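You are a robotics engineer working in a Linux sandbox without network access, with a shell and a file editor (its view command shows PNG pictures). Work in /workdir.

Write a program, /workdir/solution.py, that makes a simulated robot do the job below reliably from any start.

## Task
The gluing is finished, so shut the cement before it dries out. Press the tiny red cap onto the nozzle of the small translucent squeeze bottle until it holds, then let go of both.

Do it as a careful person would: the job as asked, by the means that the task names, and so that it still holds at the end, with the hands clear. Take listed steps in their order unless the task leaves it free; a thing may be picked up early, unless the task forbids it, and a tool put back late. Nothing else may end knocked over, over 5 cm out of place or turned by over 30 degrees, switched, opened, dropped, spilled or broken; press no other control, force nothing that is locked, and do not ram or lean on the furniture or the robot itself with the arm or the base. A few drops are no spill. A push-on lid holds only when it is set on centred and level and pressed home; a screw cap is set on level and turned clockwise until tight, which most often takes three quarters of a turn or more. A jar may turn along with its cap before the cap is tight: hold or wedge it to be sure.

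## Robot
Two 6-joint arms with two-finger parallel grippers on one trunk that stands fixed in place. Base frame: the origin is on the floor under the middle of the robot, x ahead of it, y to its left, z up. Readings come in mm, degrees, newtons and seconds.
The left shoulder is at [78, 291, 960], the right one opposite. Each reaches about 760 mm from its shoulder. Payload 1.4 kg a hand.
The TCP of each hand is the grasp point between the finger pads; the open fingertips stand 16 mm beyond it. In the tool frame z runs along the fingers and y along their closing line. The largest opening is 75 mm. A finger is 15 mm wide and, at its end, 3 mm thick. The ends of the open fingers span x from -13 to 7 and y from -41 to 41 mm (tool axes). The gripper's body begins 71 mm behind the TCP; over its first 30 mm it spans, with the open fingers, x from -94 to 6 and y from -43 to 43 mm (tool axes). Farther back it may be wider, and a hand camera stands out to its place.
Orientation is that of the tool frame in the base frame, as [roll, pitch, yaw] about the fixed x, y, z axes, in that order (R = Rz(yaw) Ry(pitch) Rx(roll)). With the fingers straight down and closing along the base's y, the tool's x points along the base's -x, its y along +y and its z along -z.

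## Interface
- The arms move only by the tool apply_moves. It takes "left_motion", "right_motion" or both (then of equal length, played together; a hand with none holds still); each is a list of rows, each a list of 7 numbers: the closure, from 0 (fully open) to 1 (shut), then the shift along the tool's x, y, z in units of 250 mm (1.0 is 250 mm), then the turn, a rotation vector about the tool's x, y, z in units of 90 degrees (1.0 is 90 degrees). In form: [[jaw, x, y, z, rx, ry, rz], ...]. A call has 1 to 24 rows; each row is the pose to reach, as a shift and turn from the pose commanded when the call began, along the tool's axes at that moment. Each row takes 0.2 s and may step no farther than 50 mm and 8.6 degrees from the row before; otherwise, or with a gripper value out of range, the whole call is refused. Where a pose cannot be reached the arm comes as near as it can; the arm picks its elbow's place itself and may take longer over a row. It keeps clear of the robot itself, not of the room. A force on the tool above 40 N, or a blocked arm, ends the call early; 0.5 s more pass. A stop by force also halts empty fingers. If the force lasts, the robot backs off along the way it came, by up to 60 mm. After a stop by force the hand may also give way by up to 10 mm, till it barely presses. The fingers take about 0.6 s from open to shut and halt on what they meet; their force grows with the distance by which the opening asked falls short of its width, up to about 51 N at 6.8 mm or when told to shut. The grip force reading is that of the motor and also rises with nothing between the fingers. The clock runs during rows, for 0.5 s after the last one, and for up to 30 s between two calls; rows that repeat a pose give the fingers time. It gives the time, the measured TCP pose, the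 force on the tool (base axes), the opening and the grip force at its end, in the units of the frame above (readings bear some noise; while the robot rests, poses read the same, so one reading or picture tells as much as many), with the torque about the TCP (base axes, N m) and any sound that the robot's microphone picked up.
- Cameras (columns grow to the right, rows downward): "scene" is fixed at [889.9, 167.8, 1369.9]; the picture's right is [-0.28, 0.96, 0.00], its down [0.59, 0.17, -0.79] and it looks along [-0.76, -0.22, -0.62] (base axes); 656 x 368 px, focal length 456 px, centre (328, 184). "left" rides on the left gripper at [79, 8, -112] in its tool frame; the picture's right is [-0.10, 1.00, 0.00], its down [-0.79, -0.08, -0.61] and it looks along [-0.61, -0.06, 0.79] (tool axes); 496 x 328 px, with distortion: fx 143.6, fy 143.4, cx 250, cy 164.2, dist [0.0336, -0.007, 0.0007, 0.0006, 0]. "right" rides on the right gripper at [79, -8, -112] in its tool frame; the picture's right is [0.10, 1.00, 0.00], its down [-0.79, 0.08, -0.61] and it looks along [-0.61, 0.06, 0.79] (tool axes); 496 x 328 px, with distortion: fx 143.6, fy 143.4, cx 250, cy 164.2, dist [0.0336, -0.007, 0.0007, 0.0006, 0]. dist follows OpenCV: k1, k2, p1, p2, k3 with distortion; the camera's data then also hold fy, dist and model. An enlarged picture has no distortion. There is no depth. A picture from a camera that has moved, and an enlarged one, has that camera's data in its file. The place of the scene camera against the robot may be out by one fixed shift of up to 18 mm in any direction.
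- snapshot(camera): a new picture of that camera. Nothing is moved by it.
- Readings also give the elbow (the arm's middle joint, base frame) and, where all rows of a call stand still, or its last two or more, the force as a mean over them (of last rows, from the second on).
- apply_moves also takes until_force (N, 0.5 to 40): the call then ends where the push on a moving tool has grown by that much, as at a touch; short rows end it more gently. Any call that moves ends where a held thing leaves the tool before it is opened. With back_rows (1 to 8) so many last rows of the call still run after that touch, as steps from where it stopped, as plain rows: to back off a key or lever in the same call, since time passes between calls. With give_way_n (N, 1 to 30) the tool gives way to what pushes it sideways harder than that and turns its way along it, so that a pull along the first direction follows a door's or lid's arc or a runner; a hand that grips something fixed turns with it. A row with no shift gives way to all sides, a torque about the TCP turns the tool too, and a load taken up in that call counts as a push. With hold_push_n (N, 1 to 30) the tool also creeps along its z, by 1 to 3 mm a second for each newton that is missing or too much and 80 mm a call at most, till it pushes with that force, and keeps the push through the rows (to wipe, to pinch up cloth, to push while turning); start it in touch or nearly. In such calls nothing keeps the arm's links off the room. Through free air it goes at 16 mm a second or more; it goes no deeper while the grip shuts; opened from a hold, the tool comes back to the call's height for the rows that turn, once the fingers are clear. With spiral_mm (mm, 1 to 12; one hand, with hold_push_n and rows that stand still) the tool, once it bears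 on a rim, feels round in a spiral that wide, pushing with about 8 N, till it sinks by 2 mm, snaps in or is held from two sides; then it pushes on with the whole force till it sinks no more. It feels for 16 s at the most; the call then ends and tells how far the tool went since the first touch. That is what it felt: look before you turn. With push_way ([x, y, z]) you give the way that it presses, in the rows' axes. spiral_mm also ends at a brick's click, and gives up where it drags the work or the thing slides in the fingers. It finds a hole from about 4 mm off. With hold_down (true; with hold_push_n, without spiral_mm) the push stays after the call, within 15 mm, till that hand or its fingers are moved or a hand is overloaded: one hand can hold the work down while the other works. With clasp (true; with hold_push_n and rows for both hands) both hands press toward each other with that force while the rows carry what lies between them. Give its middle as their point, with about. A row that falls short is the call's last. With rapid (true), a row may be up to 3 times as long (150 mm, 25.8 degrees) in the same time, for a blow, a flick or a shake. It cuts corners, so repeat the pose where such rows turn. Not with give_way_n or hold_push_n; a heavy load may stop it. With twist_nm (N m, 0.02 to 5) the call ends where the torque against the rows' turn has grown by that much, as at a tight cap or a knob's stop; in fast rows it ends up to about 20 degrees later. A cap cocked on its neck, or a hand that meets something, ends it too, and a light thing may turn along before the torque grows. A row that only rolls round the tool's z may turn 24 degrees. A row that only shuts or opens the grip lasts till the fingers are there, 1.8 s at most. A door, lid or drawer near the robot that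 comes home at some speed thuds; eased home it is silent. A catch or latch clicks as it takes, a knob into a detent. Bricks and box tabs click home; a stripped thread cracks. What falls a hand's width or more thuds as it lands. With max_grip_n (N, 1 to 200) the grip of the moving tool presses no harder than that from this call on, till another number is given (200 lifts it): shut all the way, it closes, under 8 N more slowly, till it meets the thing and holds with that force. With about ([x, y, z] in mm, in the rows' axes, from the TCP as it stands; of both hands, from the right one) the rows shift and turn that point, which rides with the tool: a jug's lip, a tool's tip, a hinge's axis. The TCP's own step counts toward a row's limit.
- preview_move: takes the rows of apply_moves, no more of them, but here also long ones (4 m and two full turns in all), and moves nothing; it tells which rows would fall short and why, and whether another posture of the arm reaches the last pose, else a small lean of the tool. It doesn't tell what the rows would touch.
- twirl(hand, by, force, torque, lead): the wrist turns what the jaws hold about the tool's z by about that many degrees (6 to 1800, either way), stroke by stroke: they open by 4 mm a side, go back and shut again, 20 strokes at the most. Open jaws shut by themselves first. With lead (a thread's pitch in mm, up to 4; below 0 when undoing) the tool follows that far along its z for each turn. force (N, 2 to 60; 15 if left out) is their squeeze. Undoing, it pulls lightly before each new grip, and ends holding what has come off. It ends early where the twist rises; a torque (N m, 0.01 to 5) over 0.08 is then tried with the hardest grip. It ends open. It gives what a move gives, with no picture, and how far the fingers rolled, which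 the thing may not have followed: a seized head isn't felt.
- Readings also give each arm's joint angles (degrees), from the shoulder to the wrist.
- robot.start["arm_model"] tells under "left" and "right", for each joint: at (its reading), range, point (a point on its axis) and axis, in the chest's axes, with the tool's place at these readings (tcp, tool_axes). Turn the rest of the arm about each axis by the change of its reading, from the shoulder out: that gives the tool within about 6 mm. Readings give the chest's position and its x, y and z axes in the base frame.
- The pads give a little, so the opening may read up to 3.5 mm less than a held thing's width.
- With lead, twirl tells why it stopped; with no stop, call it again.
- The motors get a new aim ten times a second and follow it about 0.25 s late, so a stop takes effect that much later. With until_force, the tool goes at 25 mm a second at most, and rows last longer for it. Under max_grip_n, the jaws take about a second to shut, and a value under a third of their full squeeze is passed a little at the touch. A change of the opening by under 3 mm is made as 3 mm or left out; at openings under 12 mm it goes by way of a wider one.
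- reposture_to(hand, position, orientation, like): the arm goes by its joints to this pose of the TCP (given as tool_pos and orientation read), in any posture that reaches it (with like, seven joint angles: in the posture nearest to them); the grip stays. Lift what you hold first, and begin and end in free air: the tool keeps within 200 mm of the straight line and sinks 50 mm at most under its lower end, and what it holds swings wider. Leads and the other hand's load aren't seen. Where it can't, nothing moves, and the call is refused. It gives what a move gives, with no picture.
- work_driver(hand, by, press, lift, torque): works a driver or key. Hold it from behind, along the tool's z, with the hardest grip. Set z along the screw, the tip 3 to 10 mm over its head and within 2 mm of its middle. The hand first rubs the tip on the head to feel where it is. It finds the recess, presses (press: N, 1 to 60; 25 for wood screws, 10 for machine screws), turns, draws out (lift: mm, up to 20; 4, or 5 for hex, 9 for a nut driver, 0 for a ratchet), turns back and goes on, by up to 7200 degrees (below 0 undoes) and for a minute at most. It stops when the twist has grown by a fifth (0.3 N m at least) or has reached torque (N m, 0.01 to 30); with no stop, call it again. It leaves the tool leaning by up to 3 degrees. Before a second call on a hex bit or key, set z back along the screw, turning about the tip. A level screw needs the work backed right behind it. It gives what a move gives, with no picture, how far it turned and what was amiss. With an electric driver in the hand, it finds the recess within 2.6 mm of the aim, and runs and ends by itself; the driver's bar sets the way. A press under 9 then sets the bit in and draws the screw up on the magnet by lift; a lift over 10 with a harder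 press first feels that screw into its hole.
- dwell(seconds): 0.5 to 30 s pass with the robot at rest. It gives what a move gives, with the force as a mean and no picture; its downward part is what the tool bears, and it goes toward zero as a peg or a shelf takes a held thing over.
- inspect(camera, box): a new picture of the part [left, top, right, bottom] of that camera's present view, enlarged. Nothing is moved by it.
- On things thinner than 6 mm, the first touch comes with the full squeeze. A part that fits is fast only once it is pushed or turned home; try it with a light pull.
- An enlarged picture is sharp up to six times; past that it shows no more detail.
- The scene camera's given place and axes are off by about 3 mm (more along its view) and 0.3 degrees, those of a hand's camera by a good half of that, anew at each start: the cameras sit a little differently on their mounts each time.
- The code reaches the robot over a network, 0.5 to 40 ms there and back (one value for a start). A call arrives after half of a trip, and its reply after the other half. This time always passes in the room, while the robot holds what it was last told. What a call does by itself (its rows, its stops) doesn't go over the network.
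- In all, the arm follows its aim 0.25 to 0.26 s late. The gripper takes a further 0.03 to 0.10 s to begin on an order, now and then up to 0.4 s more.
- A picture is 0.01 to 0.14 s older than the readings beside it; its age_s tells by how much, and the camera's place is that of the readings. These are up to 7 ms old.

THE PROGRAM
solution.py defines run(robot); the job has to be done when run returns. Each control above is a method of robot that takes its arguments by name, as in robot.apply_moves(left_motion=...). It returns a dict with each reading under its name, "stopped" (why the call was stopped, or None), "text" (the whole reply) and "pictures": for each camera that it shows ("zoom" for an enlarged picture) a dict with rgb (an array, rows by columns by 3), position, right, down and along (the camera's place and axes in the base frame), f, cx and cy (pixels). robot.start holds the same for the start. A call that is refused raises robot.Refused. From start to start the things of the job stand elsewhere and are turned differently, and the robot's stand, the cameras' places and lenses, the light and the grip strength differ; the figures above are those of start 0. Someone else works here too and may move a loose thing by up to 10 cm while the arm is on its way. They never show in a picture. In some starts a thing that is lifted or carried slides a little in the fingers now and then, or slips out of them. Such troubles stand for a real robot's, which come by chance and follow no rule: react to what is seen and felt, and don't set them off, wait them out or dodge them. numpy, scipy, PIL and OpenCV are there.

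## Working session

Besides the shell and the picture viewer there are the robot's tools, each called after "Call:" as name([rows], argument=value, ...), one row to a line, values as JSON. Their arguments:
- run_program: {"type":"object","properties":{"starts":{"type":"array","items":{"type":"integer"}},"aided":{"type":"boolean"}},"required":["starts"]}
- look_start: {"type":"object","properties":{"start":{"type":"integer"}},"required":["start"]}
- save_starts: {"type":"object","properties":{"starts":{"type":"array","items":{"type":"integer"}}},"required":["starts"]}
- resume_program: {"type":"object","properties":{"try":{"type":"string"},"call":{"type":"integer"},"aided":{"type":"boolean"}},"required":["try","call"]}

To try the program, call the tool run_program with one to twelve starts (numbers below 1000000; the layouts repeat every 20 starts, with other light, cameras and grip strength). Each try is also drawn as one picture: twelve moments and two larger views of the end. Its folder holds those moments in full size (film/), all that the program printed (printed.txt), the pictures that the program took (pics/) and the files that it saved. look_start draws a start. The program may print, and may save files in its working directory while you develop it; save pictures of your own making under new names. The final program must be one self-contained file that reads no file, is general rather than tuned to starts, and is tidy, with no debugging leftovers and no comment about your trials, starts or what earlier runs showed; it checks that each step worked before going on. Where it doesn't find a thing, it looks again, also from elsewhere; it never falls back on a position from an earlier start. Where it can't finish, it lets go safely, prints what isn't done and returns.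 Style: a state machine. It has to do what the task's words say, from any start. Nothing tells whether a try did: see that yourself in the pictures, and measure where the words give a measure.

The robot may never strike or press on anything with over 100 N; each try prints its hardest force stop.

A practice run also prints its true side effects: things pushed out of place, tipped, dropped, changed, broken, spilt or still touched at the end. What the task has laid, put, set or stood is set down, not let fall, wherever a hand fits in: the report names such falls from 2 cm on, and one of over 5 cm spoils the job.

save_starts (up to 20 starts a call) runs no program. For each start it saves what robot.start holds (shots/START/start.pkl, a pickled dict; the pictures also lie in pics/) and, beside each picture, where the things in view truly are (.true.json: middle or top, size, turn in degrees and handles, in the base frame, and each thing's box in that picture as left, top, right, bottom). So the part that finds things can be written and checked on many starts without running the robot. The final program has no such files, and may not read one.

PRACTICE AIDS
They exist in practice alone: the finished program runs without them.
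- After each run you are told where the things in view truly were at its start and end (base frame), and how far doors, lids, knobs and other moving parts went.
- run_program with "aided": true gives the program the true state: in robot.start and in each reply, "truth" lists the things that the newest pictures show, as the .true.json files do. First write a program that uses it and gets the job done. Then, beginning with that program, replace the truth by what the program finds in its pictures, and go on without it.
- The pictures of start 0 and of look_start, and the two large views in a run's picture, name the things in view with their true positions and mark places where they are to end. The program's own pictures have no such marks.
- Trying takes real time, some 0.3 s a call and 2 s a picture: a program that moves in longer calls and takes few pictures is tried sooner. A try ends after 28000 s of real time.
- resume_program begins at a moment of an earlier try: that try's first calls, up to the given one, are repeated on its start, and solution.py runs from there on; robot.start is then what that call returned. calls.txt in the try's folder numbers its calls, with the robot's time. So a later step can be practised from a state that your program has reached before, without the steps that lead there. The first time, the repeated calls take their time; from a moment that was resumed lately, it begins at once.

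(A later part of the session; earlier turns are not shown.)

```bash
cd /workdir; cat dev/job.py
```

```text
def red_patches(view, place):
    """Middles of the red patches that have about the cap's size; place tells where a pixel's thing is."""
    red = (cv2.GaussianBlur(view.redness(), (0, 0), 0.7) > 0.45).astype(np.uint8)
    _, _, stats, centres = cv2.connectedComponentsWithStats(red)
    middles = [place(centre) for centre in centres[1:]]
    return [p for p, area in zip(middles, stats[1:, 4]) if 12 < area / view.scale(p) ** 2 < 260]


def standing(body):
    return body.axis[2] > 0.5


def lying(body):
    return abs(body.axis[2]) <= 0.5


def lying_axis(heading):
    """The axis of a cap on its side whose mouth points that way."""
    return -unit(heading_vector(heading) + LYING_SLOPE * UP)


def fit_resting_cap(view, middle, axis):
    """The cap fitted from that pose. Its match is marked down as far as it couldn't rest the way it came out."""
    cap = fit_cap(view, Body(CAP, middle - axis * CAP[-1, 1] / 2, axis), roll_sd=0.07, pitch_sd=0.07, range_sd=20)
    cap.match -= max(abs(angle_between(cap.axis, UP) - angle_between(axis, UP)) - 9, 0) / 40
    return cap


def measure_cap(camera, guess, within, least_match=0.6):
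    """The cap within so many mm of guess, however it rests, from an enlarged picture; None if there is none."""
    view = camera.zoom(guess.middle, 2 * within + 20)
    if view is None:
        return None
    middles = red_patches(view, lambda pixel: view.at_depth(pixel, guess.middle))
    for middle in sorted(middles, key=lambda p: np.linalg.norm(p - guess.middle))[:3]:
        cap = fit_resting_cap(view, middle, guess.axis)
        if cap.match < 0.85:
            others = [fit_resting_cap(view, middle, axis) for axis in (UP, -UP, *map(lying_axis, range(0, 360, 30)))]
            cap = max(cap, *others, key=lambda fit: fit.match)
        log("   cap", camera.name, bd(cap))  #D
        if cap.match > least_match and abs(view.depth(cap.middle) / view.depth(middle) - 1) < 0.2:
            return cap
    return None


def pinned_to_bore(view, bottle, **options):
    """The bottle fitted again with its tip on the nozzle's dark bore, if that shows."""
    bore, contrast = find_bore(view, bottle.top, bottle.axis, 1.8)
    log("      bore", contrast, (bore - view.project(bottle.top)) / view.scale(bottle.top))  #D
    return fit_bottle(view, bottle, (1, 0.7), pin=bore, **options) if contrast > 0.12 else bottle


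def measure_bottle(camera, guess, within, least_match=0.55):
    """The bottle within so many mm of guess, from an enlarged picture; None if there is none."""
    view = camera.zoom(guess.middle + 4 * UP, 2 * within + 90)
    if view is None:
        return None
    spot = spot_outline(view, guess, within, rough=True)
    bottle = fit_bottle(view, spot, range_sd=15)
    log("   bottle", camera.name, spot.match, bd(bottle))  #D
    if spot.match < 0.45 or bottle.match < least_match or angle_between(bottle.axis, UP) > 12:
        return None
    return pinned_to_bore(view, bottle)


def track_bottle(view, bottle, bare):
    """The bottle in a close view of its head, where it may have shifted a little, and how well it shows."""
    upright = dict(roll_sd=0.001, pitch_sd=0.001, range_sd=0.05)
    spot = spot_outline(view, bottle, 8)
    bottle = fit_bottle(view, spot, (1.2, 0.8, 0.5), **upright)
    log("   track", spot.match, bd(bottle))  #D
    return pinned_to_bore(view, bottle, **upright) if bare else bottle, spot.match


def seated(bottle):
    """The cap as it sits on that bottle."""
    return Body(CAP, bottle.top - SEAT_DEPTH * bottle.axis, bottle.axis)


def shows_capped(camera, guess):
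    """Whether that camera shows the cap down on the nozzle of the bottle that stands near guess."""
    bottle = measure_bottle(camera, guess, 35)
    cap = bottle and measure_cap(camera, seated(bottle), 10)
    if cap is None or not standing(cap):
        return False
    view, home = camera.last, seated(bottle).foot
    log("verify", np.linalg.norm(view.at_depth(view.project(cap.foot), home) - home))  #D
    return np.linalg.norm(view.at_depth(view.project(cap.foot), home) - home) < 3.5


def on_table(body, eye=None):
    """The body at rest on the table: straight below where it was seen, or along the sight from eye."""
    z, axis = (TABLE_Z, UP) if standing(body) else (TABLE_Z + CAP[-1, 1], -UP)
    if lying(body):
        z, axis = TABLE_Z + LYING_HEIGHT, lying_axis(heading_of(-body.axis))
    foot = body.foot if eye is None else eye + (body.foot - eye) * (z - eye[2]) / (body.foot[2] - eye[2])
    return Body(body.profile, [foot[0], foot[1], z], axis, body.match)


def room_from_bottle(bottle, centres, radii):
    """The least distance between some balls and the bottle."""
    if bottle is None:
        return np.inf
    off = centres - bottle.foot
    r, z = np.hypot(off[:, 0], off[:, 1]), off[:, 2]
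    return min((np.hypot(np.maximum(r - radius, 0), np.maximum(z - height, 0)) - radii).min()
               for radius, height in ((21, 54), (10, 70), (4, BOTTLE_HEIGHT)))


def room_from_tray(tray, centres, radii):
    """The least distance between some balls and the tray."""
    if tray is None:
        return np.inf
    aside = np.maximum([-cv2.pointPolygonTest(tray, (float(x), float(y)), True) for x, y in centres[:, :2]], 0)
    return (np.hypot(aside, np.maximum(centres[:, 2] - TABLE_Z - RIM_HEIGHT, 0)) - radii).min()


def grasp_point(cap, R):
    """The TCP's place for taking a standing cap just above its flare, or a fallen one with its mouth left free."""
    if standing(cap):
        return cap.foot + 3.8 * cap.axis - unit(R[:, 2] * [1, 1, 0]) - R @ CORNER
    lower, upper = sorted((R @ CORNER, R @ FAR_CORNER), key=lambda corner: corner[2])
    return cap.foot + 6.5 * cap.axis - 1.5 * unit((upper - lower) * [1, 1, 0]) - 2.9 * UP - lower


def above(arm, p):
    """The place at travelling height from which the tool slants down to p."""
    return p + (TRAVEL_Z - p[2]) * (UP - 0.3 * heading_vector(arm.bearing(p)))


def strain(q):
    """A cost for joint angles that stretch the arm out, or for a pose that has none."""
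    return 12 if q is None else max(50 - q[2], 0) / 4


class Job:
    """The states of the job. Each does one step, checks it and returns the next state, or raises a Setback."""

    def __init__(self, robot):
        self.scene = Camera(robot, "scene")
        self.senses = Senses(robot.start)
        self.arms = [Arm(robot, self.senses, side) for side in ("right", "left")]
        self.worker, self.watcher = self.arms
        self.cap = self.bottle = None       # where they rest
        self.first_place = None             # where the cap was first found
        self.tray = None                    # its outline
        self.heading = self.lean = None     # how the worker takes the cap
        self.held = None                    # the cap in the worker's tool axes
        self.seen = self.watched = None     # the bottle as the worker's and the watcher's camera place it
        self.hover = None                   # the worker's joint angles over the nozzle, while the cap is down on it
        self.height = None                  # how high the cap hovers over the nozzle
        self.patience = 0                   # how many more setbacks the present hold is worth
        self.done = False
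        self.calibrated, self.grasps_tried, self.watches = set(), [], 0

    # Finding the things.

    def park(self, arm):
        q = arm.need(arm.points[0] + [200, 0, 80], hand_axes(0, 0), arm.home)
        if abs(q - arm.aim).max() > 1:
            arm.rise(TRAVEL_Z)
            arm.move(q)

    def travel(self, arm, p, R):
        """Goes up and over to a high pose, by way of the parking place if the hand would dip near the bottle."""
        arm.rise(TRAVEL_Z)
        q = arm.reaches(p, R)
        q = arm.need(p, R) if q is None else q
        if min(room_from_bottle(self.bottle, *arm.balls(at)) for at in np.linspace(arm.aim, q, 12)) < 15:
            log("VIA PARK")  #D
            self.park(arm)
        arm.move(q)

    def overlook(self, arm, point):
        """Turns the hand's camera on a point of the table from some way off."""
        heading = arm.bearing(point)
        distance = np.clip(np.linalg.norm((point - arm.points[0])[:2]) - 170, 230, 480)
        p = arm.points[0] * [1, 1, 0] + distance * heading_vector(heading) + (TRAVEL_Z + 20) * UP
        self.travel(arm, p, hand_axes(heading, 20))

    def lookouts(self):
        """Cameras to search with, each brought into place when its turn comes."""
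        for arm in self.arms:
            self.park(arm)
        yield self.scene
        for arm, side in zip(self.arms, (-1, 1)):
            for ahead, aside in ((80, 50), (-80, -50), (150, -100), (0, 180)):
                self.overlook(arm, WORK_AREA + [ahead, side * aside, 0])
                yield arm.camera
            self.park(arm)

    def find_bottle(self, camera, view):
        for foot, _ in spot_bottles(view, WORK_AREA, 350, 4)[:3]:
            bottle = measure_bottle(camera, Body(BOTTLE, foot), 25, least_match=0.7)
            if bottle:
                return on_table(bottle, view.position if camera is self.scene else None)
        return None

    def find_cap(self, camera, view):
        if self.bottle and shows_capped(camera, self.bottle):
            return seated(self.bottle)
        middles = red_patches(view, lambda pixel: view.at_height(pixel, TABLE_Z + 6))
        middles = [p for p in middles if abs(p - WORK_AREA).max() < 350]
        for middle in sorted(middles, key=lambda p: np.linalg.norm(p - WORK_AREA))[:5]:
            cap = measure_cap(camera, Body(CAP, middle - 6 * UP), 15, least_match=0.8)
            if cap:
                return on_table(cap, view.position if camera is self.scene else None)
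        return None

    def cap_on_nozzle(self):
        return self.cap.foot[2] > self.bottle.middle[2]

    def survey(self):
        """Finds the bottle, and the cap unless it is in the hand, with one camera after another."""
        self.bottle = self.seen = self.watched = None
        for camera in self.lookouts():
            view = camera.look()
            self.tray = spot_tray(view) if camera is self.scene else self.tray
            self.bottle = self.bottle or self.find_bottle(camera, view)
            if self.bottle and self.held:
                return self.carry
            self.cap = self.cap or (None if self.held else self.find_cap(camera, view))
            log("survey", bd(self.cap), bd(self.bottle))  #D
            if self.bottle and self.cap:
                self.first_place = self.cap.foot if self.first_place is None else self.first_place
                self.done = self.senses.snap and self.cap_on_nozzle()
                return self.retire if self.done else self.plan
        print("The", "cap" if self.bottle else "bottle", "can't be found.")
        return self.give_up

    def check_bottle(self):
        """Makes sure that nobody has moved the bottle."""
        bottle = self.find_bottle(self.scene, self.scene.look())
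        if bottle and np.linalg.norm(bottle.foot - self.bottle.foot) > 25:
            raise Setback("the bottle has been moved")

    # Picking up the cap.

    def room_for(self, centres, radii):
        return min(room_from_bottle(self.bottle, centres, radii), room_from_tray(self.tray, centres, radii))

    def room_at(self, arm, p, R):
        """How much room the hand has on its way down to that pose; None if there is none or it is out of reach."""
        top = above(arm, p)
        way = np.vstack([p, p + 15 * UP, np.linspace(p + 30 * UP, top, 4)])
        room = min(self.room_for(at + HAND[:, :3] @ R.T, HAND[:, 3]) for at in way)
        if room > -3 and all(arm.reaches(at, R) is not None for at in (p + 30 * UP, p, top)):
            return room
        return None

    def grasps(self, arm):
        """Headings and leans with which that hand might take the cap, and what each costs."""
        if not standing(self.cap):
            # Only the outermost leans leave the hand enough turn to right the cap. Other grasps lay it better.
            if lying(self.cap):
                ways = {0: (46, 52), 180: (-30,), 90: (), 270: ()}
            else:
                ways = dict.fromkeys(range(0, 360, 20), (46, 52, -30))
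            for (way, best), lean in itertools.product(ways.items(), (-30, -16, 0, 20, 34, 46, 52)):
                detour = 0 if lean in best else 20 if best else 25
                yield heading_of(-self.cap.axis) + way, lean, abs(lean - 25) / 10 + detour
            return
        # The arm sags more than it reads, so it may have to reach higher and farther than the nozzle.
        # A grasp that can't reach the nozzle still serves to bring the cap nearer to the other arm.
        bearing = arm.bearing(self.bottle.foot)
        beyond = self.bottle.top + 45 * UP + 15 * heading_vector(bearing)
        for lean in (22, 28, 34, 38, 42, 46, 49, 52):
            R = hand_axes(bearing, lean)
            cost = abs(lean - 35) / 5 + strain(arm.reaches(beyond, R))
            cost += 30 if arm.reaches(self.bottle.top + 25 * UP, R) is None else 0
            for swing in range(-70, 71, 10):
                yield arm.bearing(self.cap.foot) + swing, lean, cost + abs(swing) / 12

    def plan(self):
        """Chooses an arm and a grasp that clear the bottle, see the cap, and reach it and the nozzle with ease."""
        options = []
        for index, arm in enumerate(self.arms):
            for heading, lean, cost in self.grasps(arm):
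                R = hand_axes(heading, lean)
                p = grasp_point(self.cap, R)
                room = self.room_at(arm, p, R)
                sight = np.linspace(p + R @ arm.camera.position, self.cap.middle, 30)
                clear = np.inf if self.cap_on_nozzle() else 2.5 * self.room_for(sight, 3)
                if room is not None and clear > -3:
                    cost += 2 * index + strain(arm.reaches(p + 30 * UP, R)) + max(22 - min(room, clear), 0) ** 2 / 30
                    cost += 5 * sum(tried[0] == index and abs(tried[1] - lean) < 8 for tried in self.grasps_tried)
                    options.append((cost, index, heading, lean))
        if not options or len(self.grasps_tried) > MOST_SETBACKS:
            print("No grasp is left that would bring the cap to the nozzle.")
            return self.give_up
        log("plan", np.array(min(options)))  #D
        _, index, self.heading, self.lean = min(options)
        self.grasps_tried.append((index, self.lean))
        self.worker, self.watcher = self.arms[index], self.arms[1 - index]
        return self.approach

    def calibrate(self, arm):
        """Finds where the hand's camera truly sits, from where the open fingertips show in it."""
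        p, R = arm.pose()
        offset = spot_fingers(arm.camera.zoom(p + R @ CORNER, 75), p, R)
        log("fingers", offset)  #D
        if offset is not None:
            arm.camera.position = arm.camera.position - offset
            self.calibrated.add(arm.side)

    def sight_cap(self, guess, within):
< truncated lines 307-358 >
...   gap, force = self.worker.reading("finger_gap"), self.worker.reading("gripper_force")
        return self.held is not None and gap > 4 and force > 1

    def held_cap(self):
        return self.held.moved(*self.worker.pose())

    def check_hold(self, view=None):
        """Measures how the cap sits in the fingers now, since it may have slid. Its pitch doesn't show from here."""
        if not self.holding():
            raise Setback("the cap isn't in the fingers")
        p, R = self.worker.pose()
        view = view or self.worker.camera.zoom(self.held_cap().middle, 45)
        spot = spot_held_cap(view, self.held_cap(), 7)
        cap = fit_cap(view, spot, (6, 4, 3, 2, 2), shaded=True, roll_sd=0.07, pitch_sd=0.001, range_sd=0.3)
        held = cap.moved(-R.T @ p, R.T)
        log("hold", held.foot, held.foot - self.held.foot, angle_between(held.axis, self.held.axis), bd(cap))  #D
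        if cap.match < 0.4:
            self.patience -= 1
            raise Setback("it is unclear how the cap sits in the fingers")
        self.held = held

    # Bringing it over the nozzle.

    def capping_pose(self, bottle, height, most_tilt):
        """The hand's pose that holds the cap so high over the nozzle, tilted only as far as that eases the reach."""
        mouth = bottle.top + height * bottle.axis
        R = hand_axes(self.worker.bearing(self.bottle.foot), self.lean)
        R = turn_between(R @ self.held.axis, bottle.axis) @ R
        options = []
        for tilt in range(most_tilt + 1):
            leaning = turn(-R[:, 1] * np.radians(tilt)) @ R
            q = self.worker.reaches(mouth - leaning @ self.held.foot, leaning)
            if q is not None:
                options.append((strain(q) + 0.8 * tilt, mouth - leaning @ self.held.foot, leaning))
        if not options:
            self.patience = 0
            raise Setback("the cap can't be brought to the nozzle as it sits in the fingers")
        log("pose", angle_between(min(options, key=lambda o: o[0])[2] @ self.held.axis, bottle.axis), "lean", np.degrees(np.arccos(-min(options, key=lambda o: o[0])[2][2, 2])))  #D
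        return min(options, key=lambda option: option[0])[1:]

    def sight_bottle(self, guess, within):
        self.seen = measure_bottle(self.worker.camera, guess, within)
        if self.seen is None:
            raise Setback("the bottle isn't where it was")

    def carry(self):
        arm = self.worker
        if self.patience <= 0:
            return self.put_down
        p, R = self.capping_pose(self.bottle, 25, 12)
        self.travel(arm, p + (TRAVEL_Z + 10 - p[2]) * (UP - 0.5 * heading_vector(arm.bearing(p))), R)
        self.check_hold()
        self.sight_bottle(self.bottle, 45)
        arm.glide(*self.capping_pose(self.seen, 26, 12))
        self.sight_bottle(self.seen, 15)
        self.bottle = on_table(self.seen)
        return self.watch

    def viewpoints(self):
        """Joint angles from which the other hand's camera sees the nozzle from the side, the best first."""
        arm, sign = self.watcher, 1 if self.watcher.side == "left" else -1
        centres, radii = self.worker.balls(self.worker.aim)
        sights = (23, 85), (23, 100), (23, 70), (17, 85), (30, 85), (17, 100), (17, 70), (23, 56), (30, 65), (17, 56)
        for distance, (elevation, stereo) in itertools.product((215, 265, 320), sights):
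            azimuth = self.worker.bearing(self.bottle.foot) + 180 - sign * stereo
            eye = self.bottle.top + distance * unit(heading_vector(azimuth) + np.tan(np.radians(elevation)) * UP)
            for askew, lean in ((38, 32), (38, 45), (28, 58), (40, 58), (50, 32), (-38, 32), (-38, 45)):
                R = hand_axes(azimuth + 180 + sign * askew, lean)
                q = arm.reaches(eye - R @ arm.camera.position, R)
                if q is None:
                    continue
                way = [arm.balls(step) for step in np.linspace(arm.aim, q, 16)]
                apart = min((np.linalg.norm(c[:, None] - centres, axis=-1) - r[:, None] - radii).min() for c, r in way)
                room = min(room_from_bottle(self.bottle, *balls) for balls in way)
                log("viewpoint", elevation, stereo, askew, lean, apart, room, q)  #D
                if apart > 25 and room > 30:
                    log("VIEW", distance, elevation, stereo, askew, lean, apart, room)  #D
                    yield q
                    break

    def watch(self):
        """Brings the other hand's camera to where the nozzle shows against a ground that isn't red."""
        self.watches += 1
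        for q in itertools.islice(self.viewpoints(), (self.watches - 1) % 3, None):
            self.watcher.move(q)
            self.watched = measure_bottle(self.watcher.camera, self.bottle, 40)
            if self.watched:
                view = self.watcher.camera.last
                across = unit(np.cross(UP, self.watched.top - view.position))
                around = [self.watched.top + x * across + z * UP for x in range(-9, 10, 2) for z in range(-6, 15, 2)]
                if np.mean(sample(view.redness(), view.project(around)) > 0.45) < 0.03:
                    return self.align
            else:
                self.sight_bottle(self.seen, 15)
        raise Setback("the other hand gets no clear view of the nozzle")

    def offset(self):
        """From the nozzle's tip to the cap's mouth, as the two hands' cameras see it together.

        The view from the side also tells the held cap's pitch."""
        views = [arm.camera.zoom(bottle.top - 3 * UP, 62)
                 for arm, bottle in ((self.worker, self.seen), (self.watcher, self.watched))]
        bottles, shown = zip(*(track_bottle(view, bottle, self.hover is None) if view else (None, 0)
                               for view, bottle in zip(views, (self.seen, self.watched))))
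        if min(shown) < 0.28 or max(shown) < 0.48:
            raise Setback("the nozzle is lost from sight")
        self.seen, self.watched = bottles
        self.check_hold(views[0])
        to_watcher = turn_between(self.seen.axis, self.watched.axis)
        spot = spot_held_cap(views[1], self.held_cap().moved(-self.seen.top).moved(self.watched.top, to_watcher), 13)
        from_side = fit_cap(views[1], spot, (5, 3, 2, 2), roll_sd=0.15, pitch_sd=0.001, range_sd=0.1, below=FREE_HEIGHT)
        log("   side", spot.match, bd(from_side))  #D
        if from_side.match < 0.4:
            raise Setback("the cap doesn't show from the side")
        self.held.axis = self.worker.pose()[1].T @ to_watcher.T @ from_side.axis
        rows, values = [], []
        for view, bottle, cap in zip(views, bottles, (self.held_cap(), from_side)):
            level = turn_between(bottle.axis, UP)
            sight = level @ unit(cap.foot - view.position)
            across = unit(np.cross(UP, sight))
            rows += [across, 0.3 * np.cross(sight, across)]
            values += list(rows[-2:] @ level @ (view.at_depth(view.project(cap.foot), bottle.top) - bottle.top))
        offset = np.linalg.lstsq(np.array(rows), np.array(values), rcond=None)[0]
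        log("   offset", offset, "misfit", (np.array(rows) @ offset - values) / [1, .3, 1, .3])  #D
        return offset

    def levers(self):
        """How the cap's mouth moves (mm) for a degree of each joint."""
        p, R, points, axes = self.worker.chain(self.worker.angles())
        return np.radians(np.cross(axes, p + R @ self.held.foot - points))

    def align(self):
        """Brings the cap, upright, to where the shoulder joint alone will lower it onto the nozzle."""
        arm = self.worker
        p, R = self.capping_pose(self.seen, 13, 3)
        arm.settle(p, R)
        self.sight_bottle(self.seen, 15)
        for attempt in range(14):
            offset = self.offset()
            slope = self.levers()[1] / self.levers()[1, 2] - UP
            inward = -0.5 * heading_vector(arm.bearing(p))
            error = (offset - inward - (offset[2] + 1) * slope)[:2]
            tilt = angle_between(self.held_cap().axis, self.seen.axis)
            log("align", offset, error, tilt, arm.sags[-1])  #D
            self.height = offset[2]
            if np.linalg.norm(error) < 0.8 + 0.06 * attempt and 2 < self.height < 8.5 and tilt < 4.5 + 0.1 * attempt:
                return self.insert
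            mouth = self.held_cap().foot - offset + inward + (HOVER + 1) * slope + HOVER * UP
            upright = self.capping_pose(self.seen, HOVER, 3)[1]
            if tilt > 4 or angle_between(upright @ self.held.axis, R @ self.held.axis) > 2:
                R = upright
            arm.settle(mouth - R @ self.held.foot, R)
        raise Setback("the cap doesn't come to rest over the nozzle")

    # Pressing it on.

    def swing_shoulder(self, start, degrees):
        """Turns the shoulder joint alone, to so many degrees below the angles start."""
        goal = start + degrees * SHOULDER
        self.worker.play([*np.linspace(self.worker.aim, goal, 13)[1:], goal, goal])

    def insert(self):
        arm = self.worker
        self.hover = arm.aim
        lag = arm.angles()[1] - arm.aim[1]
        self.swing_shoulder(self.hover, 1.2 + lag + (self.height + SEAT_DEPTH) / -self.levers()[1, 2])
        offset = self.offset()
        log("insert", offset)  #D
        if not self.senses.snap and (offset[2] > -2.5 or np.linalg.norm(offset[:2]) > 2):
            raise Setback("the cap didn't slide onto the nozzle")
        return self.press

    def press(self):
        """Presses and relaxes, harder each time, till the cap snaps. Each joint gives what a straight push takes."""
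        arm, rest = self.worker, self.worker.aim
        per_newton = np.degrees(np.degrees(self.levers()) @ -UP / 1000 / STIFFNESS)
        start = arm.pose()[0]  #D
        for force in (7, 10, 13, 16):
            arm.play([rest + per_newton * force * share for share in eased(10) + [1] + eased(10)[::-1] + [0]])
            log("press", force, arm.pose()[0] - start)  #D
            if self.senses.snap:
                return self.release
        raise Setback("the cap didn't snap on")

    def withdraw(self):
        """Takes the cap off the nozzle again. If the bottle comes along, the cap holds after all."""
        down, hover, self.hover = self.worker.aim, self.hover, None
        self.swing_shoulder(hover, -2.0)
        bottle = measure_bottle(self.watcher.camera, self.watched, 25)
        if bottle is None:
            raise Setback("the bottle isn't where it was")
        if bottle.top[2] > self.watched.top[2] + 5:
            self.senses.snap = True
            self.swing_shoulder(down, 0)
            return self.release
        self.watched = bottle
        return self.align if self.patience > 0 else self.put_down

    def release(self):
        """Opens the fingers and lifts them off the way they came."""
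        arm, hover = self.worker, self.hover
        arm.grip(22 if hover is None and not self.senses.snap else 40)
        self.held = self.hover = None
        if hover is not None:
            arm.move(hover)
        arm.rise(TABLE_Z + BOTTLE_HEIGHT + 50)
        return self.verify

    def verify(self):
        """The job is done if the cap has snapped home and has stayed there with the fingers open."""
        looks = (self.watcher.camera, self.watched), (self.worker.camera, self.seen)
        self.done = self.senses.snap and any(guess and shows_capped(camera, guess) for camera, guess in looks)
        return self.retire if self.done else self.survey

    def retire(self):
        self.park(self.watcher)
        self.park(self.worker)
        return None

    # Getting over a setback.

    def recover(self):
        """Goes on from wherever things are now."""
        self.patience -= 1
        if self.done:
            return self.retire
        if self.senses.snap or not self.holding():
            return self.release
        return self.survey if self.hover is None else self.withdraw

    def landings(self):
        """Hand poses that set the held cap down, near the stretch of table that is known to be clear, and their costs.

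        It lands mouth down if the hand can turn that far; else it is laid so that a better grasp can follow."""
        upright = np.clip(np.degrees(np.arctan2(-self.held.axis[0], -self.held.axis[2])), -32, 48)
        least_tilt, tilt = (angle_between(hand_axes(0, lean) @ self.held.axis, UP) for lean in (upright, self.lean))
        stands = least_tilt < 28
        stretch = np.linspace(self.first_place, self.bottle.foot if self.bottle else self.first_place, 12)
        for ahead, aside in itertools.product(range(-120, 61, 30), range(-120, 121, 30)):
            spot = WORK_AREA + [ahead, aside, 0 if stands else LYING_HEIGHT]
            astray = np.linalg.norm(stretch - spot, axis=1).min() ** 2 / 1200
            crowding = max(110 - self.room_for(spot[None], 0), 0) ** 2 / 600
            for swing in range(-120, 121, 20):
                R = hand_axes(self.worker.bearing(spot) + swing, upright if stands or tilt > 125 else self.lean)
                cost = abs(swing) / 30 if stands else abs(heading_of(R @ -self.held.axis)) / 10
                yield cost + astray + crowding, spot - R @ self.held.foot, R

    def put_down(self):
        """Sets the cap on the table, to take it afresh."""
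        arm = self.worker
        if not self.holding():
            raise Setback("the cap isn't in the fingers")
        for _, p, R in sorted(self.landings(), key=lambda landing: landing[0]):
            if arm.reaches(p - 14 * UP, R) is not None and (self.room_at(arm, p, R) or 0) > 20:
                break
        else:
            raise Setback("there is no room to set the cap down")
        log("landing", p, heading_of(-R[:, 0]), "tilt", angle_between(R @ self.held.axis, UP))  #D
        self.park(self.watcher)
        self.travel(arm, above(arm, p), R)
        arm.glide(p + 25 * UP, R)
        arm.glide(p - 14 * UP, R, least_rows=16)
        arm.hold_still()
        arm.grip(40)
        self.held = None
        return self.survey

    def give_up(self):
        """Leaves the cap on the table or on the nozzle, whichever it is nearer to."""
        if self.holding() and self.hover is None:
            self.put_down()
        self.release()
        return self.retire


def run(robot):
    job = Job(robot)
    state, setbacks = job.survey, 0
    while state and setbacks < MOST_SETBACKS + 3:
        log("STATE", state.__name__)  #D
        try:
            state = state()
        except (Setback, robot.Refused, ValueError, cv2.error) as setback:
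            log("SETBACK", setback, __import__("traceback").format_exc() if isinstance(setback, ValueError) else "")  #D
            print(f"Setback in {state.__name__}: {setback}.")
            setbacks += 1
            state = job.recover if setbacks < MOST_SETBACKS else job.give_up
    print("The cap is pressed onto the bottle." if job.done else "Not done: the cap isn't pressed onto the bottle.")
```

```bash
cd /workdir; sed -n 300,362p dev/job.py
```

```text
        offset = spot_fingers(arm.camera.zoom(p + R @ CORNER, 75), p, R)
        log("fingers", offset)  #D
        if offset is not None:
            arm.camera.position = arm.camera.position - offset
            self.calibrated.add(arm.side)

    def sight_cap(self, guess, within):
        """The cap as the worker's camera places it, provided that it is still as the plan had it."""
        planned, cap = self.cap, measure_cap(self.worker.camera, guess, within)
        if cap is None:
            self.cap = None
            raise Setback("the cap isn't where it was")
        if angle_between(cap.axis, planned.axis) > 22 or np.linalg.norm((cap.foot - planned.foot)[:2]) > 40:
            self.cap = on_table(cap)
            raise Setback("the cap rests otherwise than it seemed")
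        return cap

    def approach(self):
        arm = self.worker
        self.watcher.gap, arm.gap = 0, OPENING
        self.park(self.watcher)
        self.overlook(arm, self.cap.foot)
        if arm.side not in self.calibrated:
            self.calibrate(arm)
        R = hand_axes(self.heading, self.lean)
        self.travel(arm, above(arm, grasp_point(self.cap, R)), R)
        self.cap = self.cap.moved(self.sight_cap(self.cap, 35).middle - self.cap.middle)
        self.check_bottle()
        return self.grasp

    def grasp(self):
        arm, R = self.worker, hand_axes(self.heading, self.lean)
        arm.grip(22)
        arm.glide(grasp_point(self.cap, R) + 32 * UP, R)
        cap = self.sight_cap(self.cap, 20)
        by_ends = abs(cap.axis @ R[:, 1]) > 0.7
        if not by_ends:
            R = turn_between(R[:, 1], unit(R[:, 1] - cap.axis * (cap.axis @ R[:, 1]))) @ R
        for attempt in range(9):
            arm.settle(grasp_point(cap, R) + (0 if attempt else 14) * UP, R)
            cap = self.sight_cap(cap, 12)
            p, R_now = arm.pose()
            error = (grasp_point(cap, R_now) - p) @ np.c_[heading_vector(self.heading), R_now[:, 1], UP]
            log("grasp", error, arm.sags[-1])  #D
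            if (abs(error) < np.array([1.8, 1.3, 0.9 if standing(cap) else 1.4]) * (1 + 0.1 * attempt)).all():
                break
        else:
            raise Setback("the fingers don't come to rest round the cap")
        self.cap, self.held = None, cap.moved(-R_now.T @ p, R_now.T)
        self.patience, self.senses.snap = 3 if standing(cap) else 0, False
        arm.grip(HOLD_GAP + 5 * by_ends)
        arm.rise(p[2] + 25)
        if not standing(cap):
            return self.put_down
        self.check_hold()
        return self.carry

    def holding(self):
        gap, force = self.worker.reading("finger_gap"), self.worker.reading("gripper_force")
        return self.held is not None and gap > 4 and force > 1

    def held_cap(self):
        return self.held.moved(*self.worker.pose())
```

```bash
cd /workdir; sed -n 1,330p dev/core.py
```

```text
"""Presses the red cap onto the nozzle of the cement bottle.

One hand (the worker) takes the cap, while the other hand's camera (the watcher) looks at the nozzle from the side.
Cap and bottle are measured by fitting their silhouettes to enlarged pictures. The job is a state machine:

    survey -> plan -> approach -> grasp -> carry -> watch -> align -> insert -> press -> release -> verify -> retire

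A step that fails its check leads to recover, and from there back to survey, by way of withdraw, put_down or release
where the cap is still in the hand. When nothing helps, give_up lets go safely.
"""
import itertools

import cv2
import numpy as np
from scipy.ndimage import gaussian_filter1d
from scipy.spatial.transform import Rotation

UP = np.array([0.0, 0.0, 1.0])
TABLE_Z = 750.0
TRAVEL_Z = TABLE_Z + 140
WORK_AREA = np.array([500.0, 0.0, TABLE_Z])  # the middle of what is searched
RIM_HEIGHT = 20.0   # of the tray
HOLD_GAP = 5.2      # the opening that holds the cap firmly without the full squeeze
FREE_HEIGHT = 7.0   # so much of a held cap shows below the fingers
HOVER = 5.0         # how high the cap's mouth is lined up over the nozzle
SEAT_DEPTH = 4.8    # how far the nozzle reaches into a cap that is home
MOST_SETBACKS = 14

# Profiles of the two round things: (radius, height) in mm, from the foot up.
CAP = np.array([[0, 0], [4.54, 0], [4.54, 1.78], [3.95, 3.16], [3.34, 11.15], [2.59, 12.24], [0, 12.24]])
BOTTLE = np.array([[0, 0], [19.5, 0], [20.9, 1.2], [20.9, 44.5], [18.1, 52.2], [14.2, 56.1], [8.5, 59.5],
                   [9.5, 59.51], [9.5, 66.0], [8.3, 66.05], [3.5, 72.4], [2.4, 82.6], [0, 82.6]])
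BOTTLE_HEIGHT = BOTTLE[-1, 1]
LYING_SLOPE, LYING_HEIGHT = 0.128, 4.7  # how a cap on its side slopes, and how high its mouth is then

# The arm: joint stiffness (N m / rad), and a detour (degrees) that brings every joint in from one side.
STIFFNESS = np.array([80.0, 80.0, 80.0, 10.0, 10.0, 10.0])
DETOUR = np.array([0.8, -2.5, 2.5, -3.0, 1.5, 1.5])
TRAIL = np.array([0.23, -0.6, 0.55, -0.4, 0.35, 0.35])
SHOULDER = np.eye(6)[1]
LEAST_BEND = 27.0

# The hand in the tool's axes: the outline of an open finger, the fingertip's two corners, and
# balls (x, y, z, radius) that cover the nearly shut fingers, the body, the camera's strut and the camera.
OPENING = 75.0
FINGER = np.array([[0, 48.0, 0], [6.5, 40.2, 13.7], [6.6, 37.5, 14], [-3.2, 37.65, 16.4], [-22, 38.45, 1]])
CORNER, FAR_CORNER = np.array([6.5, 0, 14]), np.array([-3.2, 0, 16.4])
HAND = np.array([[x, side * y, z, radius] for side in (1, -1) for x, y, z, radius in (
    (1, 13, 9, 7), (-6, 15, -4, 13), (-12, 20, -24, 19), (-20, 24, -48, 27), (-18, 28, -85, 28), (-68, 28, -85, 30),
    (-44, 0, -130, 36), (5, 4, -122, 12), (30, 4, -122, 12), (55, 4, -122, 12), (88, 8, -120, 22))])


class Setback(Exception):
    """A step didn't work out."""


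def unit(v):
    v = np.asarray(v, float)
    return v / np.linalg.norm(v, axis=-1, keepdims=True)


def turn(rotvec):
    return Rotation.from_rotvec(rotvec).as_matrix()


def turn_between(a, b):
    """The smallest rotation that takes direction a to direction b."""
    c = np.cross(a, b)
    s = np.linalg.norm(c)
    return turn(c / s * np.arctan2(s, np.dot(a, b))) if s > 1e-9 else np.eye(3)


def angle_between(a, b):
    return np.degrees(np.arccos(np.clip(np.dot(unit(a), unit(b)), -1, 1)))


def eased(rows):
    """Shares of a way, one for each of at least so many rows, that gather and lose speed gently."""
    return list((1 - np.cos(np.linspace(0, np.pi, int(rows) + 2)[1:])) / 2)


def heading_vector(heading):
    return np.array([np.cos(np.radians(heading)), np.sin(np.radians(heading)), 0.0])


def heading_of(v):
    return np.degrees(np.arctan2(v[1], v[0]))


def hand_axes(heading, lean):
    """Tool axes with a level closing line and the fingers leaning from straight down toward heading."""
    return turn(UP * np.radians(heading)) @ turn([0, -np.radians(lean), 0]) @ np.diag([-1.0, 1.0, -1.0])


class View:
    """One picture with its camera's geometry."""

    def __init__(self, picture, position, axes):
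        self.rgb = picture["rgb"].astype(np.float32)
        self.position, self.axes = np.array(position, float), axes
        self.f = np.array([picture["f"], picture.get("fy", picture["f"])])
        self.centre = np.array([picture["cx"], picture["cy"]]) - 0.5
        self.dist = picture.get("dist")
        self.size = np.array(self.rgb.shape[1::-1])

    def project(self, points):
        d = (np.asarray(points, float) - self.position) @ self.axes.T
        depth = np.maximum(d[..., 2], 1.0)
        x, y = d[..., 0] / depth, d[..., 1] / depth
        if self.dist is not None:
            k1, k2, p1, p2, k3 = self.dist
            r2 = np.minimum(x * x + y * y, 5.0)
            k = 1 + r2 * (k1 + r2 * (k2 + r2 * k3))
            x, y = x * k + 2 * p1 * x * y + p2 * (r2 + 2 * x * x), y * k + p1 * (r2 + 2 * y * y) + 2 * p2 * x * y
        return np.stack([x, y], -1) * self.f + self.centre

    def ray(self, pixel):
        xy = (np.asarray(pixel, float) - self.centre) / self.f
        if self.dist is not None:
            xy = cv2.undistortPoints(xy.reshape(-1, 1, 2), np.eye(3), np.array(self.dist, float)).reshape(xy.shape)
        return unit(np.concatenate([xy, np.ones(xy.shape[:-1] + (1,))], -1) @ self.axes)

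    def depth(self, points):
        return (np.asarray(points, float) - self.position) @ self.axes[2]

    def scale(self, point):
        """Pixels per mm at that point."""
        return self.f[0] / self.depth(point)

    def at_depth(self, pixel, point):
        """The place seen at pixel that lies as deep in the view as point."""
        ray = self.ray(pixel)
        return self.position + ray * self.depth(point) / (ray @ self.axes[2])

    def at_height(self, pixel, z):
        ray = self.ray(pixel)
        return self.position + ray * ((z - self.position[2]) / np.minimum(ray[..., 2:], -1e-3))

    def shows(self, pixels, margin=0):
        return ((pixels >= margin) & (pixels <= self.size - 1 - margin)).all(-1)

    def redness(self):
        return np.log((self.rgb[..., 0] + 10) / (self.rgb[..., 1] + 10))

    def blueness(self):
        return np.log((self.rgb[..., 2] + 15) / (self.rgb[..., 0] + 15))

    def brightness(self):
        return np.log(self.rgb[..., :2].mean(-1) + 10)


def sample(image, pixels):
    """The image's values at any array of pixels."""
    count = pixels.size // 2
    grid = np.resize(pixels.astype(np.float32), (count // 1024 + 1, 1024, 2))
    values = cv2.remap(image, grid, None, cv2.INTER_LINEAR, borderMode=cv2.BORDER_REPLICATE)
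    return values.reshape(-1, *image.shape[2:])[:count].reshape(pixels.shape[:-1] + image.shape[2:])


class Camera:
    """The scene camera, or the one that rides on an arm."""

    def __init__(self, robot, name, arm=None):
        self.robot, self.name, self.arm = robot, name, arm
        self.first = robot.start["pictures"][name]
        self.position = np.array(self.first["position"], float)
        self.axes = np.array([self.first[k] for k in ("right", "down", "along")], float)
        if arm:
            p, R = arm.pose()
            self.position, self.axes = R.T @ (self.position - p), self.axes @ R

    def view(self, picture):
        if self.arm is None:
            return View(picture, self.position, self.axes)
        p, R = self.arm.pose()
        return View(picture, p + R @ self.position, self.axes @ R.T)

    def look(self):
        self.last = self.view(self.robot.snapshot(camera=self.name)["pictures"][self.name])
        keepview(self.last)  #D
        return self.last

    def zoom(self, point, span):
        """An enlarged view, about span mm high, around point; None if the camera doesn't face it."""
        whole = self.view(self.first)
        pixel = whole.project(point)
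        if whole.depth(point) < 20 or not whole.shows(pixel, -8):
            return None
        height = span * whole.f[0] * np.linalg.norm(point - whole.position) / whole.depth(point) ** 2
        box = np.round(whole.size * np.clip(height / whole.size[1], 1 / 8, 1)).astype(int)
        corner = np.clip(np.round(pixel - box / 2).astype(int), 0, whole.size - box)
        reply = self.robot.inspect(camera=self.name, box=[int(v) for v in (*corner, *(corner + box))])
        self.last = self.view(reply["pictures"]["zoom"])
        keepview(self.last)  #D
        return self.last


def outline(profile, foot, axis, eye, step):
    """Silhouette of a round body as seen from eye: points, their normals and their heights."""
    to_eye = eye - foot
    eye_z = to_eye @ axis
    eye_r = max(np.linalg.norm(to_eye - eye_z * axis), 1e-6)
    ex = (to_eye - eye_z * axis) / eye_r
    ey = np.cross(axis, ex)
    edges = np.diff(profile, axis=0)
    slope = np.arctan2(-edges[:, 0], edges[:, 1])
    rows = []
    for i, edge in enumerate(edges):
        if abs(np.cos(slope[i])) > 1e-3:
            n = max(1, int(np.linalg.norm(edge) / step))
            r, z = (profile[i] + ((np.arange(n) + 0.5) / n)[:, None] * edge).T
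            cosine = (r + np.tan(slope[i]) * (z - eye_z)) / eye_r
            for side in (1, -1):
                phi = side * np.arccos(np.clip(cosine, -1, 1))
                rows.append(np.c_[r, z, phi, np.full(n, slope[i])][abs(cosine) < 1])
        if i + 1 < len(edges) and slope[i + 1] > slope[i]:
            r, z = profile[i + 1]
            n = max(8, int(2 * np.pi * r / step))
            phi = ((np.arange(n) + 0.5) / n * 2 - 1) * np.pi
            tilt = np.arctan((eye_r * np.cos(phi) - r) / (z - eye_z + 1e-9))
            rows.append(np.c_[np.full(n, r), np.full(n, z), phi, tilt][(tilt > slope[i]) & (tilt < slope[i + 1])])
    r, z, phi, tilt = np.vstack(rows).T
    outward = np.cos(phi)[:, None] * ex + np.sin(phi)[:, None] * ey
    points = foot + r[:, None] * outward + z[:, None] * axis
    normals = np.cos(tilt)[:, None] * outward + np.sin(tilt)[:, None] * axis
    reach = 2.2 * profile[:, 0].max() + 0.5 * profile[-1, 1]
    along = np.linspace(-reach, reach, 61)[None, :, None] * unit(points - eye)[:, None]
    probe = (points + normals * 0.01 * profile[:, 0].max() - foot)[:, None] + along
    probe_z = probe @ axis
    probe_r = np.sqrt(np.maximum((probe ** 2).sum(-1) - probe_z ** 2, 0))
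    free = ~(probe_r < np.interp(probe_z, profile[1:-1, 1], profile[1:-1, 0], left=0, right=0)).any(1)
    return points[free], normals[free], z[free]


class Body:
    """Pose of a round body, with the share of its silhouette that a picture confirmed."""

    def __init__(self, profile, foot, axis=UP, match=0.0):
        self.profile, self.foot, self.axis, self.match = profile, np.array(foot, float), unit(axis), match

    @property
    def top(self):
        return self.foot + self.axis * self.profile[-1, 1]

    @property
    def middle(self):
        return (self.foot + self.top) / 2

    def moved(self, shift, rotation=np.eye(3)):
        return Body(self.profile, rotation @ self.foot + shift, rotation @ self.axis, self.match)

    def shifted(self, view, pixels, match):
        """The body moved across the view by so many pixels."""
        shift = view.at_depth(view.project(self.middle) + pixels, self.middle) - self.middle
        return Body(self.profile, self.foot + shift, self.axis, match)

    def outline(self, view, spacing=2.0):
        points, normals, heights = outline(self.profile, self.foot, self.axis, view.position,
                                           spacing / view.scale(self.middle))
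        return points, normals, heights, view.project(points), unit((normals @ view.axes.T)[:, :2])


def fit_silhouette(view, body, edge_strength, floor, widths, roll_sd=0.1, pitch_sd=0.1, range_sd=10.0,
                   below=np.inf, pin=None):
    """Moves body till its silhouette lies on the picture's edges, searching widths (pixels) in turn.

    The sd's tell how far it may roll in the picture, pitch toward the camera (radians) and shift along the sight (mm).
    Only the part below that height counts, and the body's top is held to the pixel pin."""
    start = body
    for width in widths:
        points, normals, heights, pixels, across = body.outline(view)
        use = view.shows(pixels, 3) & (heights < below)
        if use.sum() < 12:
            return Body(body.profile, body.foot, body.axis)
        points, normals, heights, pixels, across = (a[use] for a in (points, normals, heights, pixels, across))
        steps = np.arange(-width - 3, width + 3.01, 0.5)
        strength = edge_strength(pixels[:, None] + steps[None, :, None] * across[:, None], heights)[:, 4:-4]
        steps = steps[4:-4]
        best = (strength * (1 - 0.3 * (steps / (width + 1)) ** 2))[:, 1:-1].argmax(1) + 1
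        before, peak, after = (strength[np.arange(len(best)), best + k] for k in (-1, 0, 1))
        offset = steps[best] + 0.25 * np.clip((before - after) / np.minimum(before - 2 * peak + after, -1e-9), -1, 1)
        gain = view.scale(points) / np.linalg.norm((normals @ view.axes.T)[:, :2], axis=1)
        pivot = body.middle
        rows = np.c_[normals, np.cross(points - pivot, normals)] * gain[:, None]
        sight = unit(pivot - view.position)
        aside = unit(np.cross(body.axis, sight))
        turns = np.array([np.cross(aside, body.axis) / roll_sd, aside / pitch_sd, body.axis * 100])
        prior = np.vstack([np.r_[sight, 0, 0, 0] / range_sd, np.c_[np.zeros((3, 3)), turns]])
        wanted = np.r_[(start.middle - pivot) @ sight / range_sd, turns @ np.cross(body.axis, start.axis)]
        if pin is not None:
            ways = np.cross(view.ray(pin), view.axes[:2])
            firm = 4 * view.scale(body.top)
            prior = np.vstack([prior, np.c_[ways, np.cross(body.top - pivot, ways)] * firm])
            wanted = np.r_[wanted, ways @ (view.position - body.top) * firm]
        found, change = peak > floor, np.zeros(6)
        for spread in (0.6 * width, 0.3 * width, 0.2 * width):
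            weight = found / (1 + ((offset - rows @ change) / max(spread, 0.5)) ** 2) ** 2
            change = np.linalg.solve(rows.T @ (rows * weight[:, None]) + prior.T @ prior + 1e-3 * np.eye(6),
                                     rows.T @ (weight * offset) + prior.T @ wanted)
        match = np.mean(found & (abs(offset - rows @ change) < 1.2))
        axis = turn(change[3:]) @ body.axis
        body = Body(body.profile, pivot + change[:3] - axis * body.profile[-1, 1] / 2, axis, match)
    return body


def fit_cap(view, cap, widths=(8, 5, 3, 2, 2), shaded=False, **options):
    """Fits the cap's silhouette. Between the fingers it is shaded, and there its hue tells more than its colour."""
    red, green = view.rgb[..., 0], view.rgb[..., 1]
    colour, hue, bright = red - green * min(np.median(red / (green + 1)), 1.3), view.redness(), view.brightness()

    def edge_strength(pixels, heights):
        share = sample(colour, pixels)
        share /= np.maximum(share.max(1, keepdims=True), 20)
        slopes = gaussian_filter1d([share, sample(hue, pixels), sample(bright, pixels)], 2.0, axis=2, order=1)
        heights = heights[:, None] * shaded
        return np.where(heights < 3, -slopes[0], -slopes[1]) + np.where(heights > 11.5, abs(slopes[2]), 0)

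    return fit_silhouette(view, cap, edge_strength, 0.03, widths, **options)


def fit_bottle(view, bottle, reach=(3, 2.5, 1.5, 1, 0.7), **options):
    """Fits the bottle's silhouette, searching so many mm in turn. Its edge shows as a change of shade or of tint."""
    blue, bright = view.blueness(), view.brightness()

    def edge_strength(pixels, heights):
        tint = gaussian_filter1d(sample(blue, pixels), 2.0, axis=1, order=1)
        shade = gaussian_filter1d(sample(bright, pixels), 1.6, axis=1, order=1)
        return np.hypot(shade, 3 * np.minimum(tint, 0))

    widths = np.maximum(np.array(reach) * view.scale(bottle.middle), 2)
```

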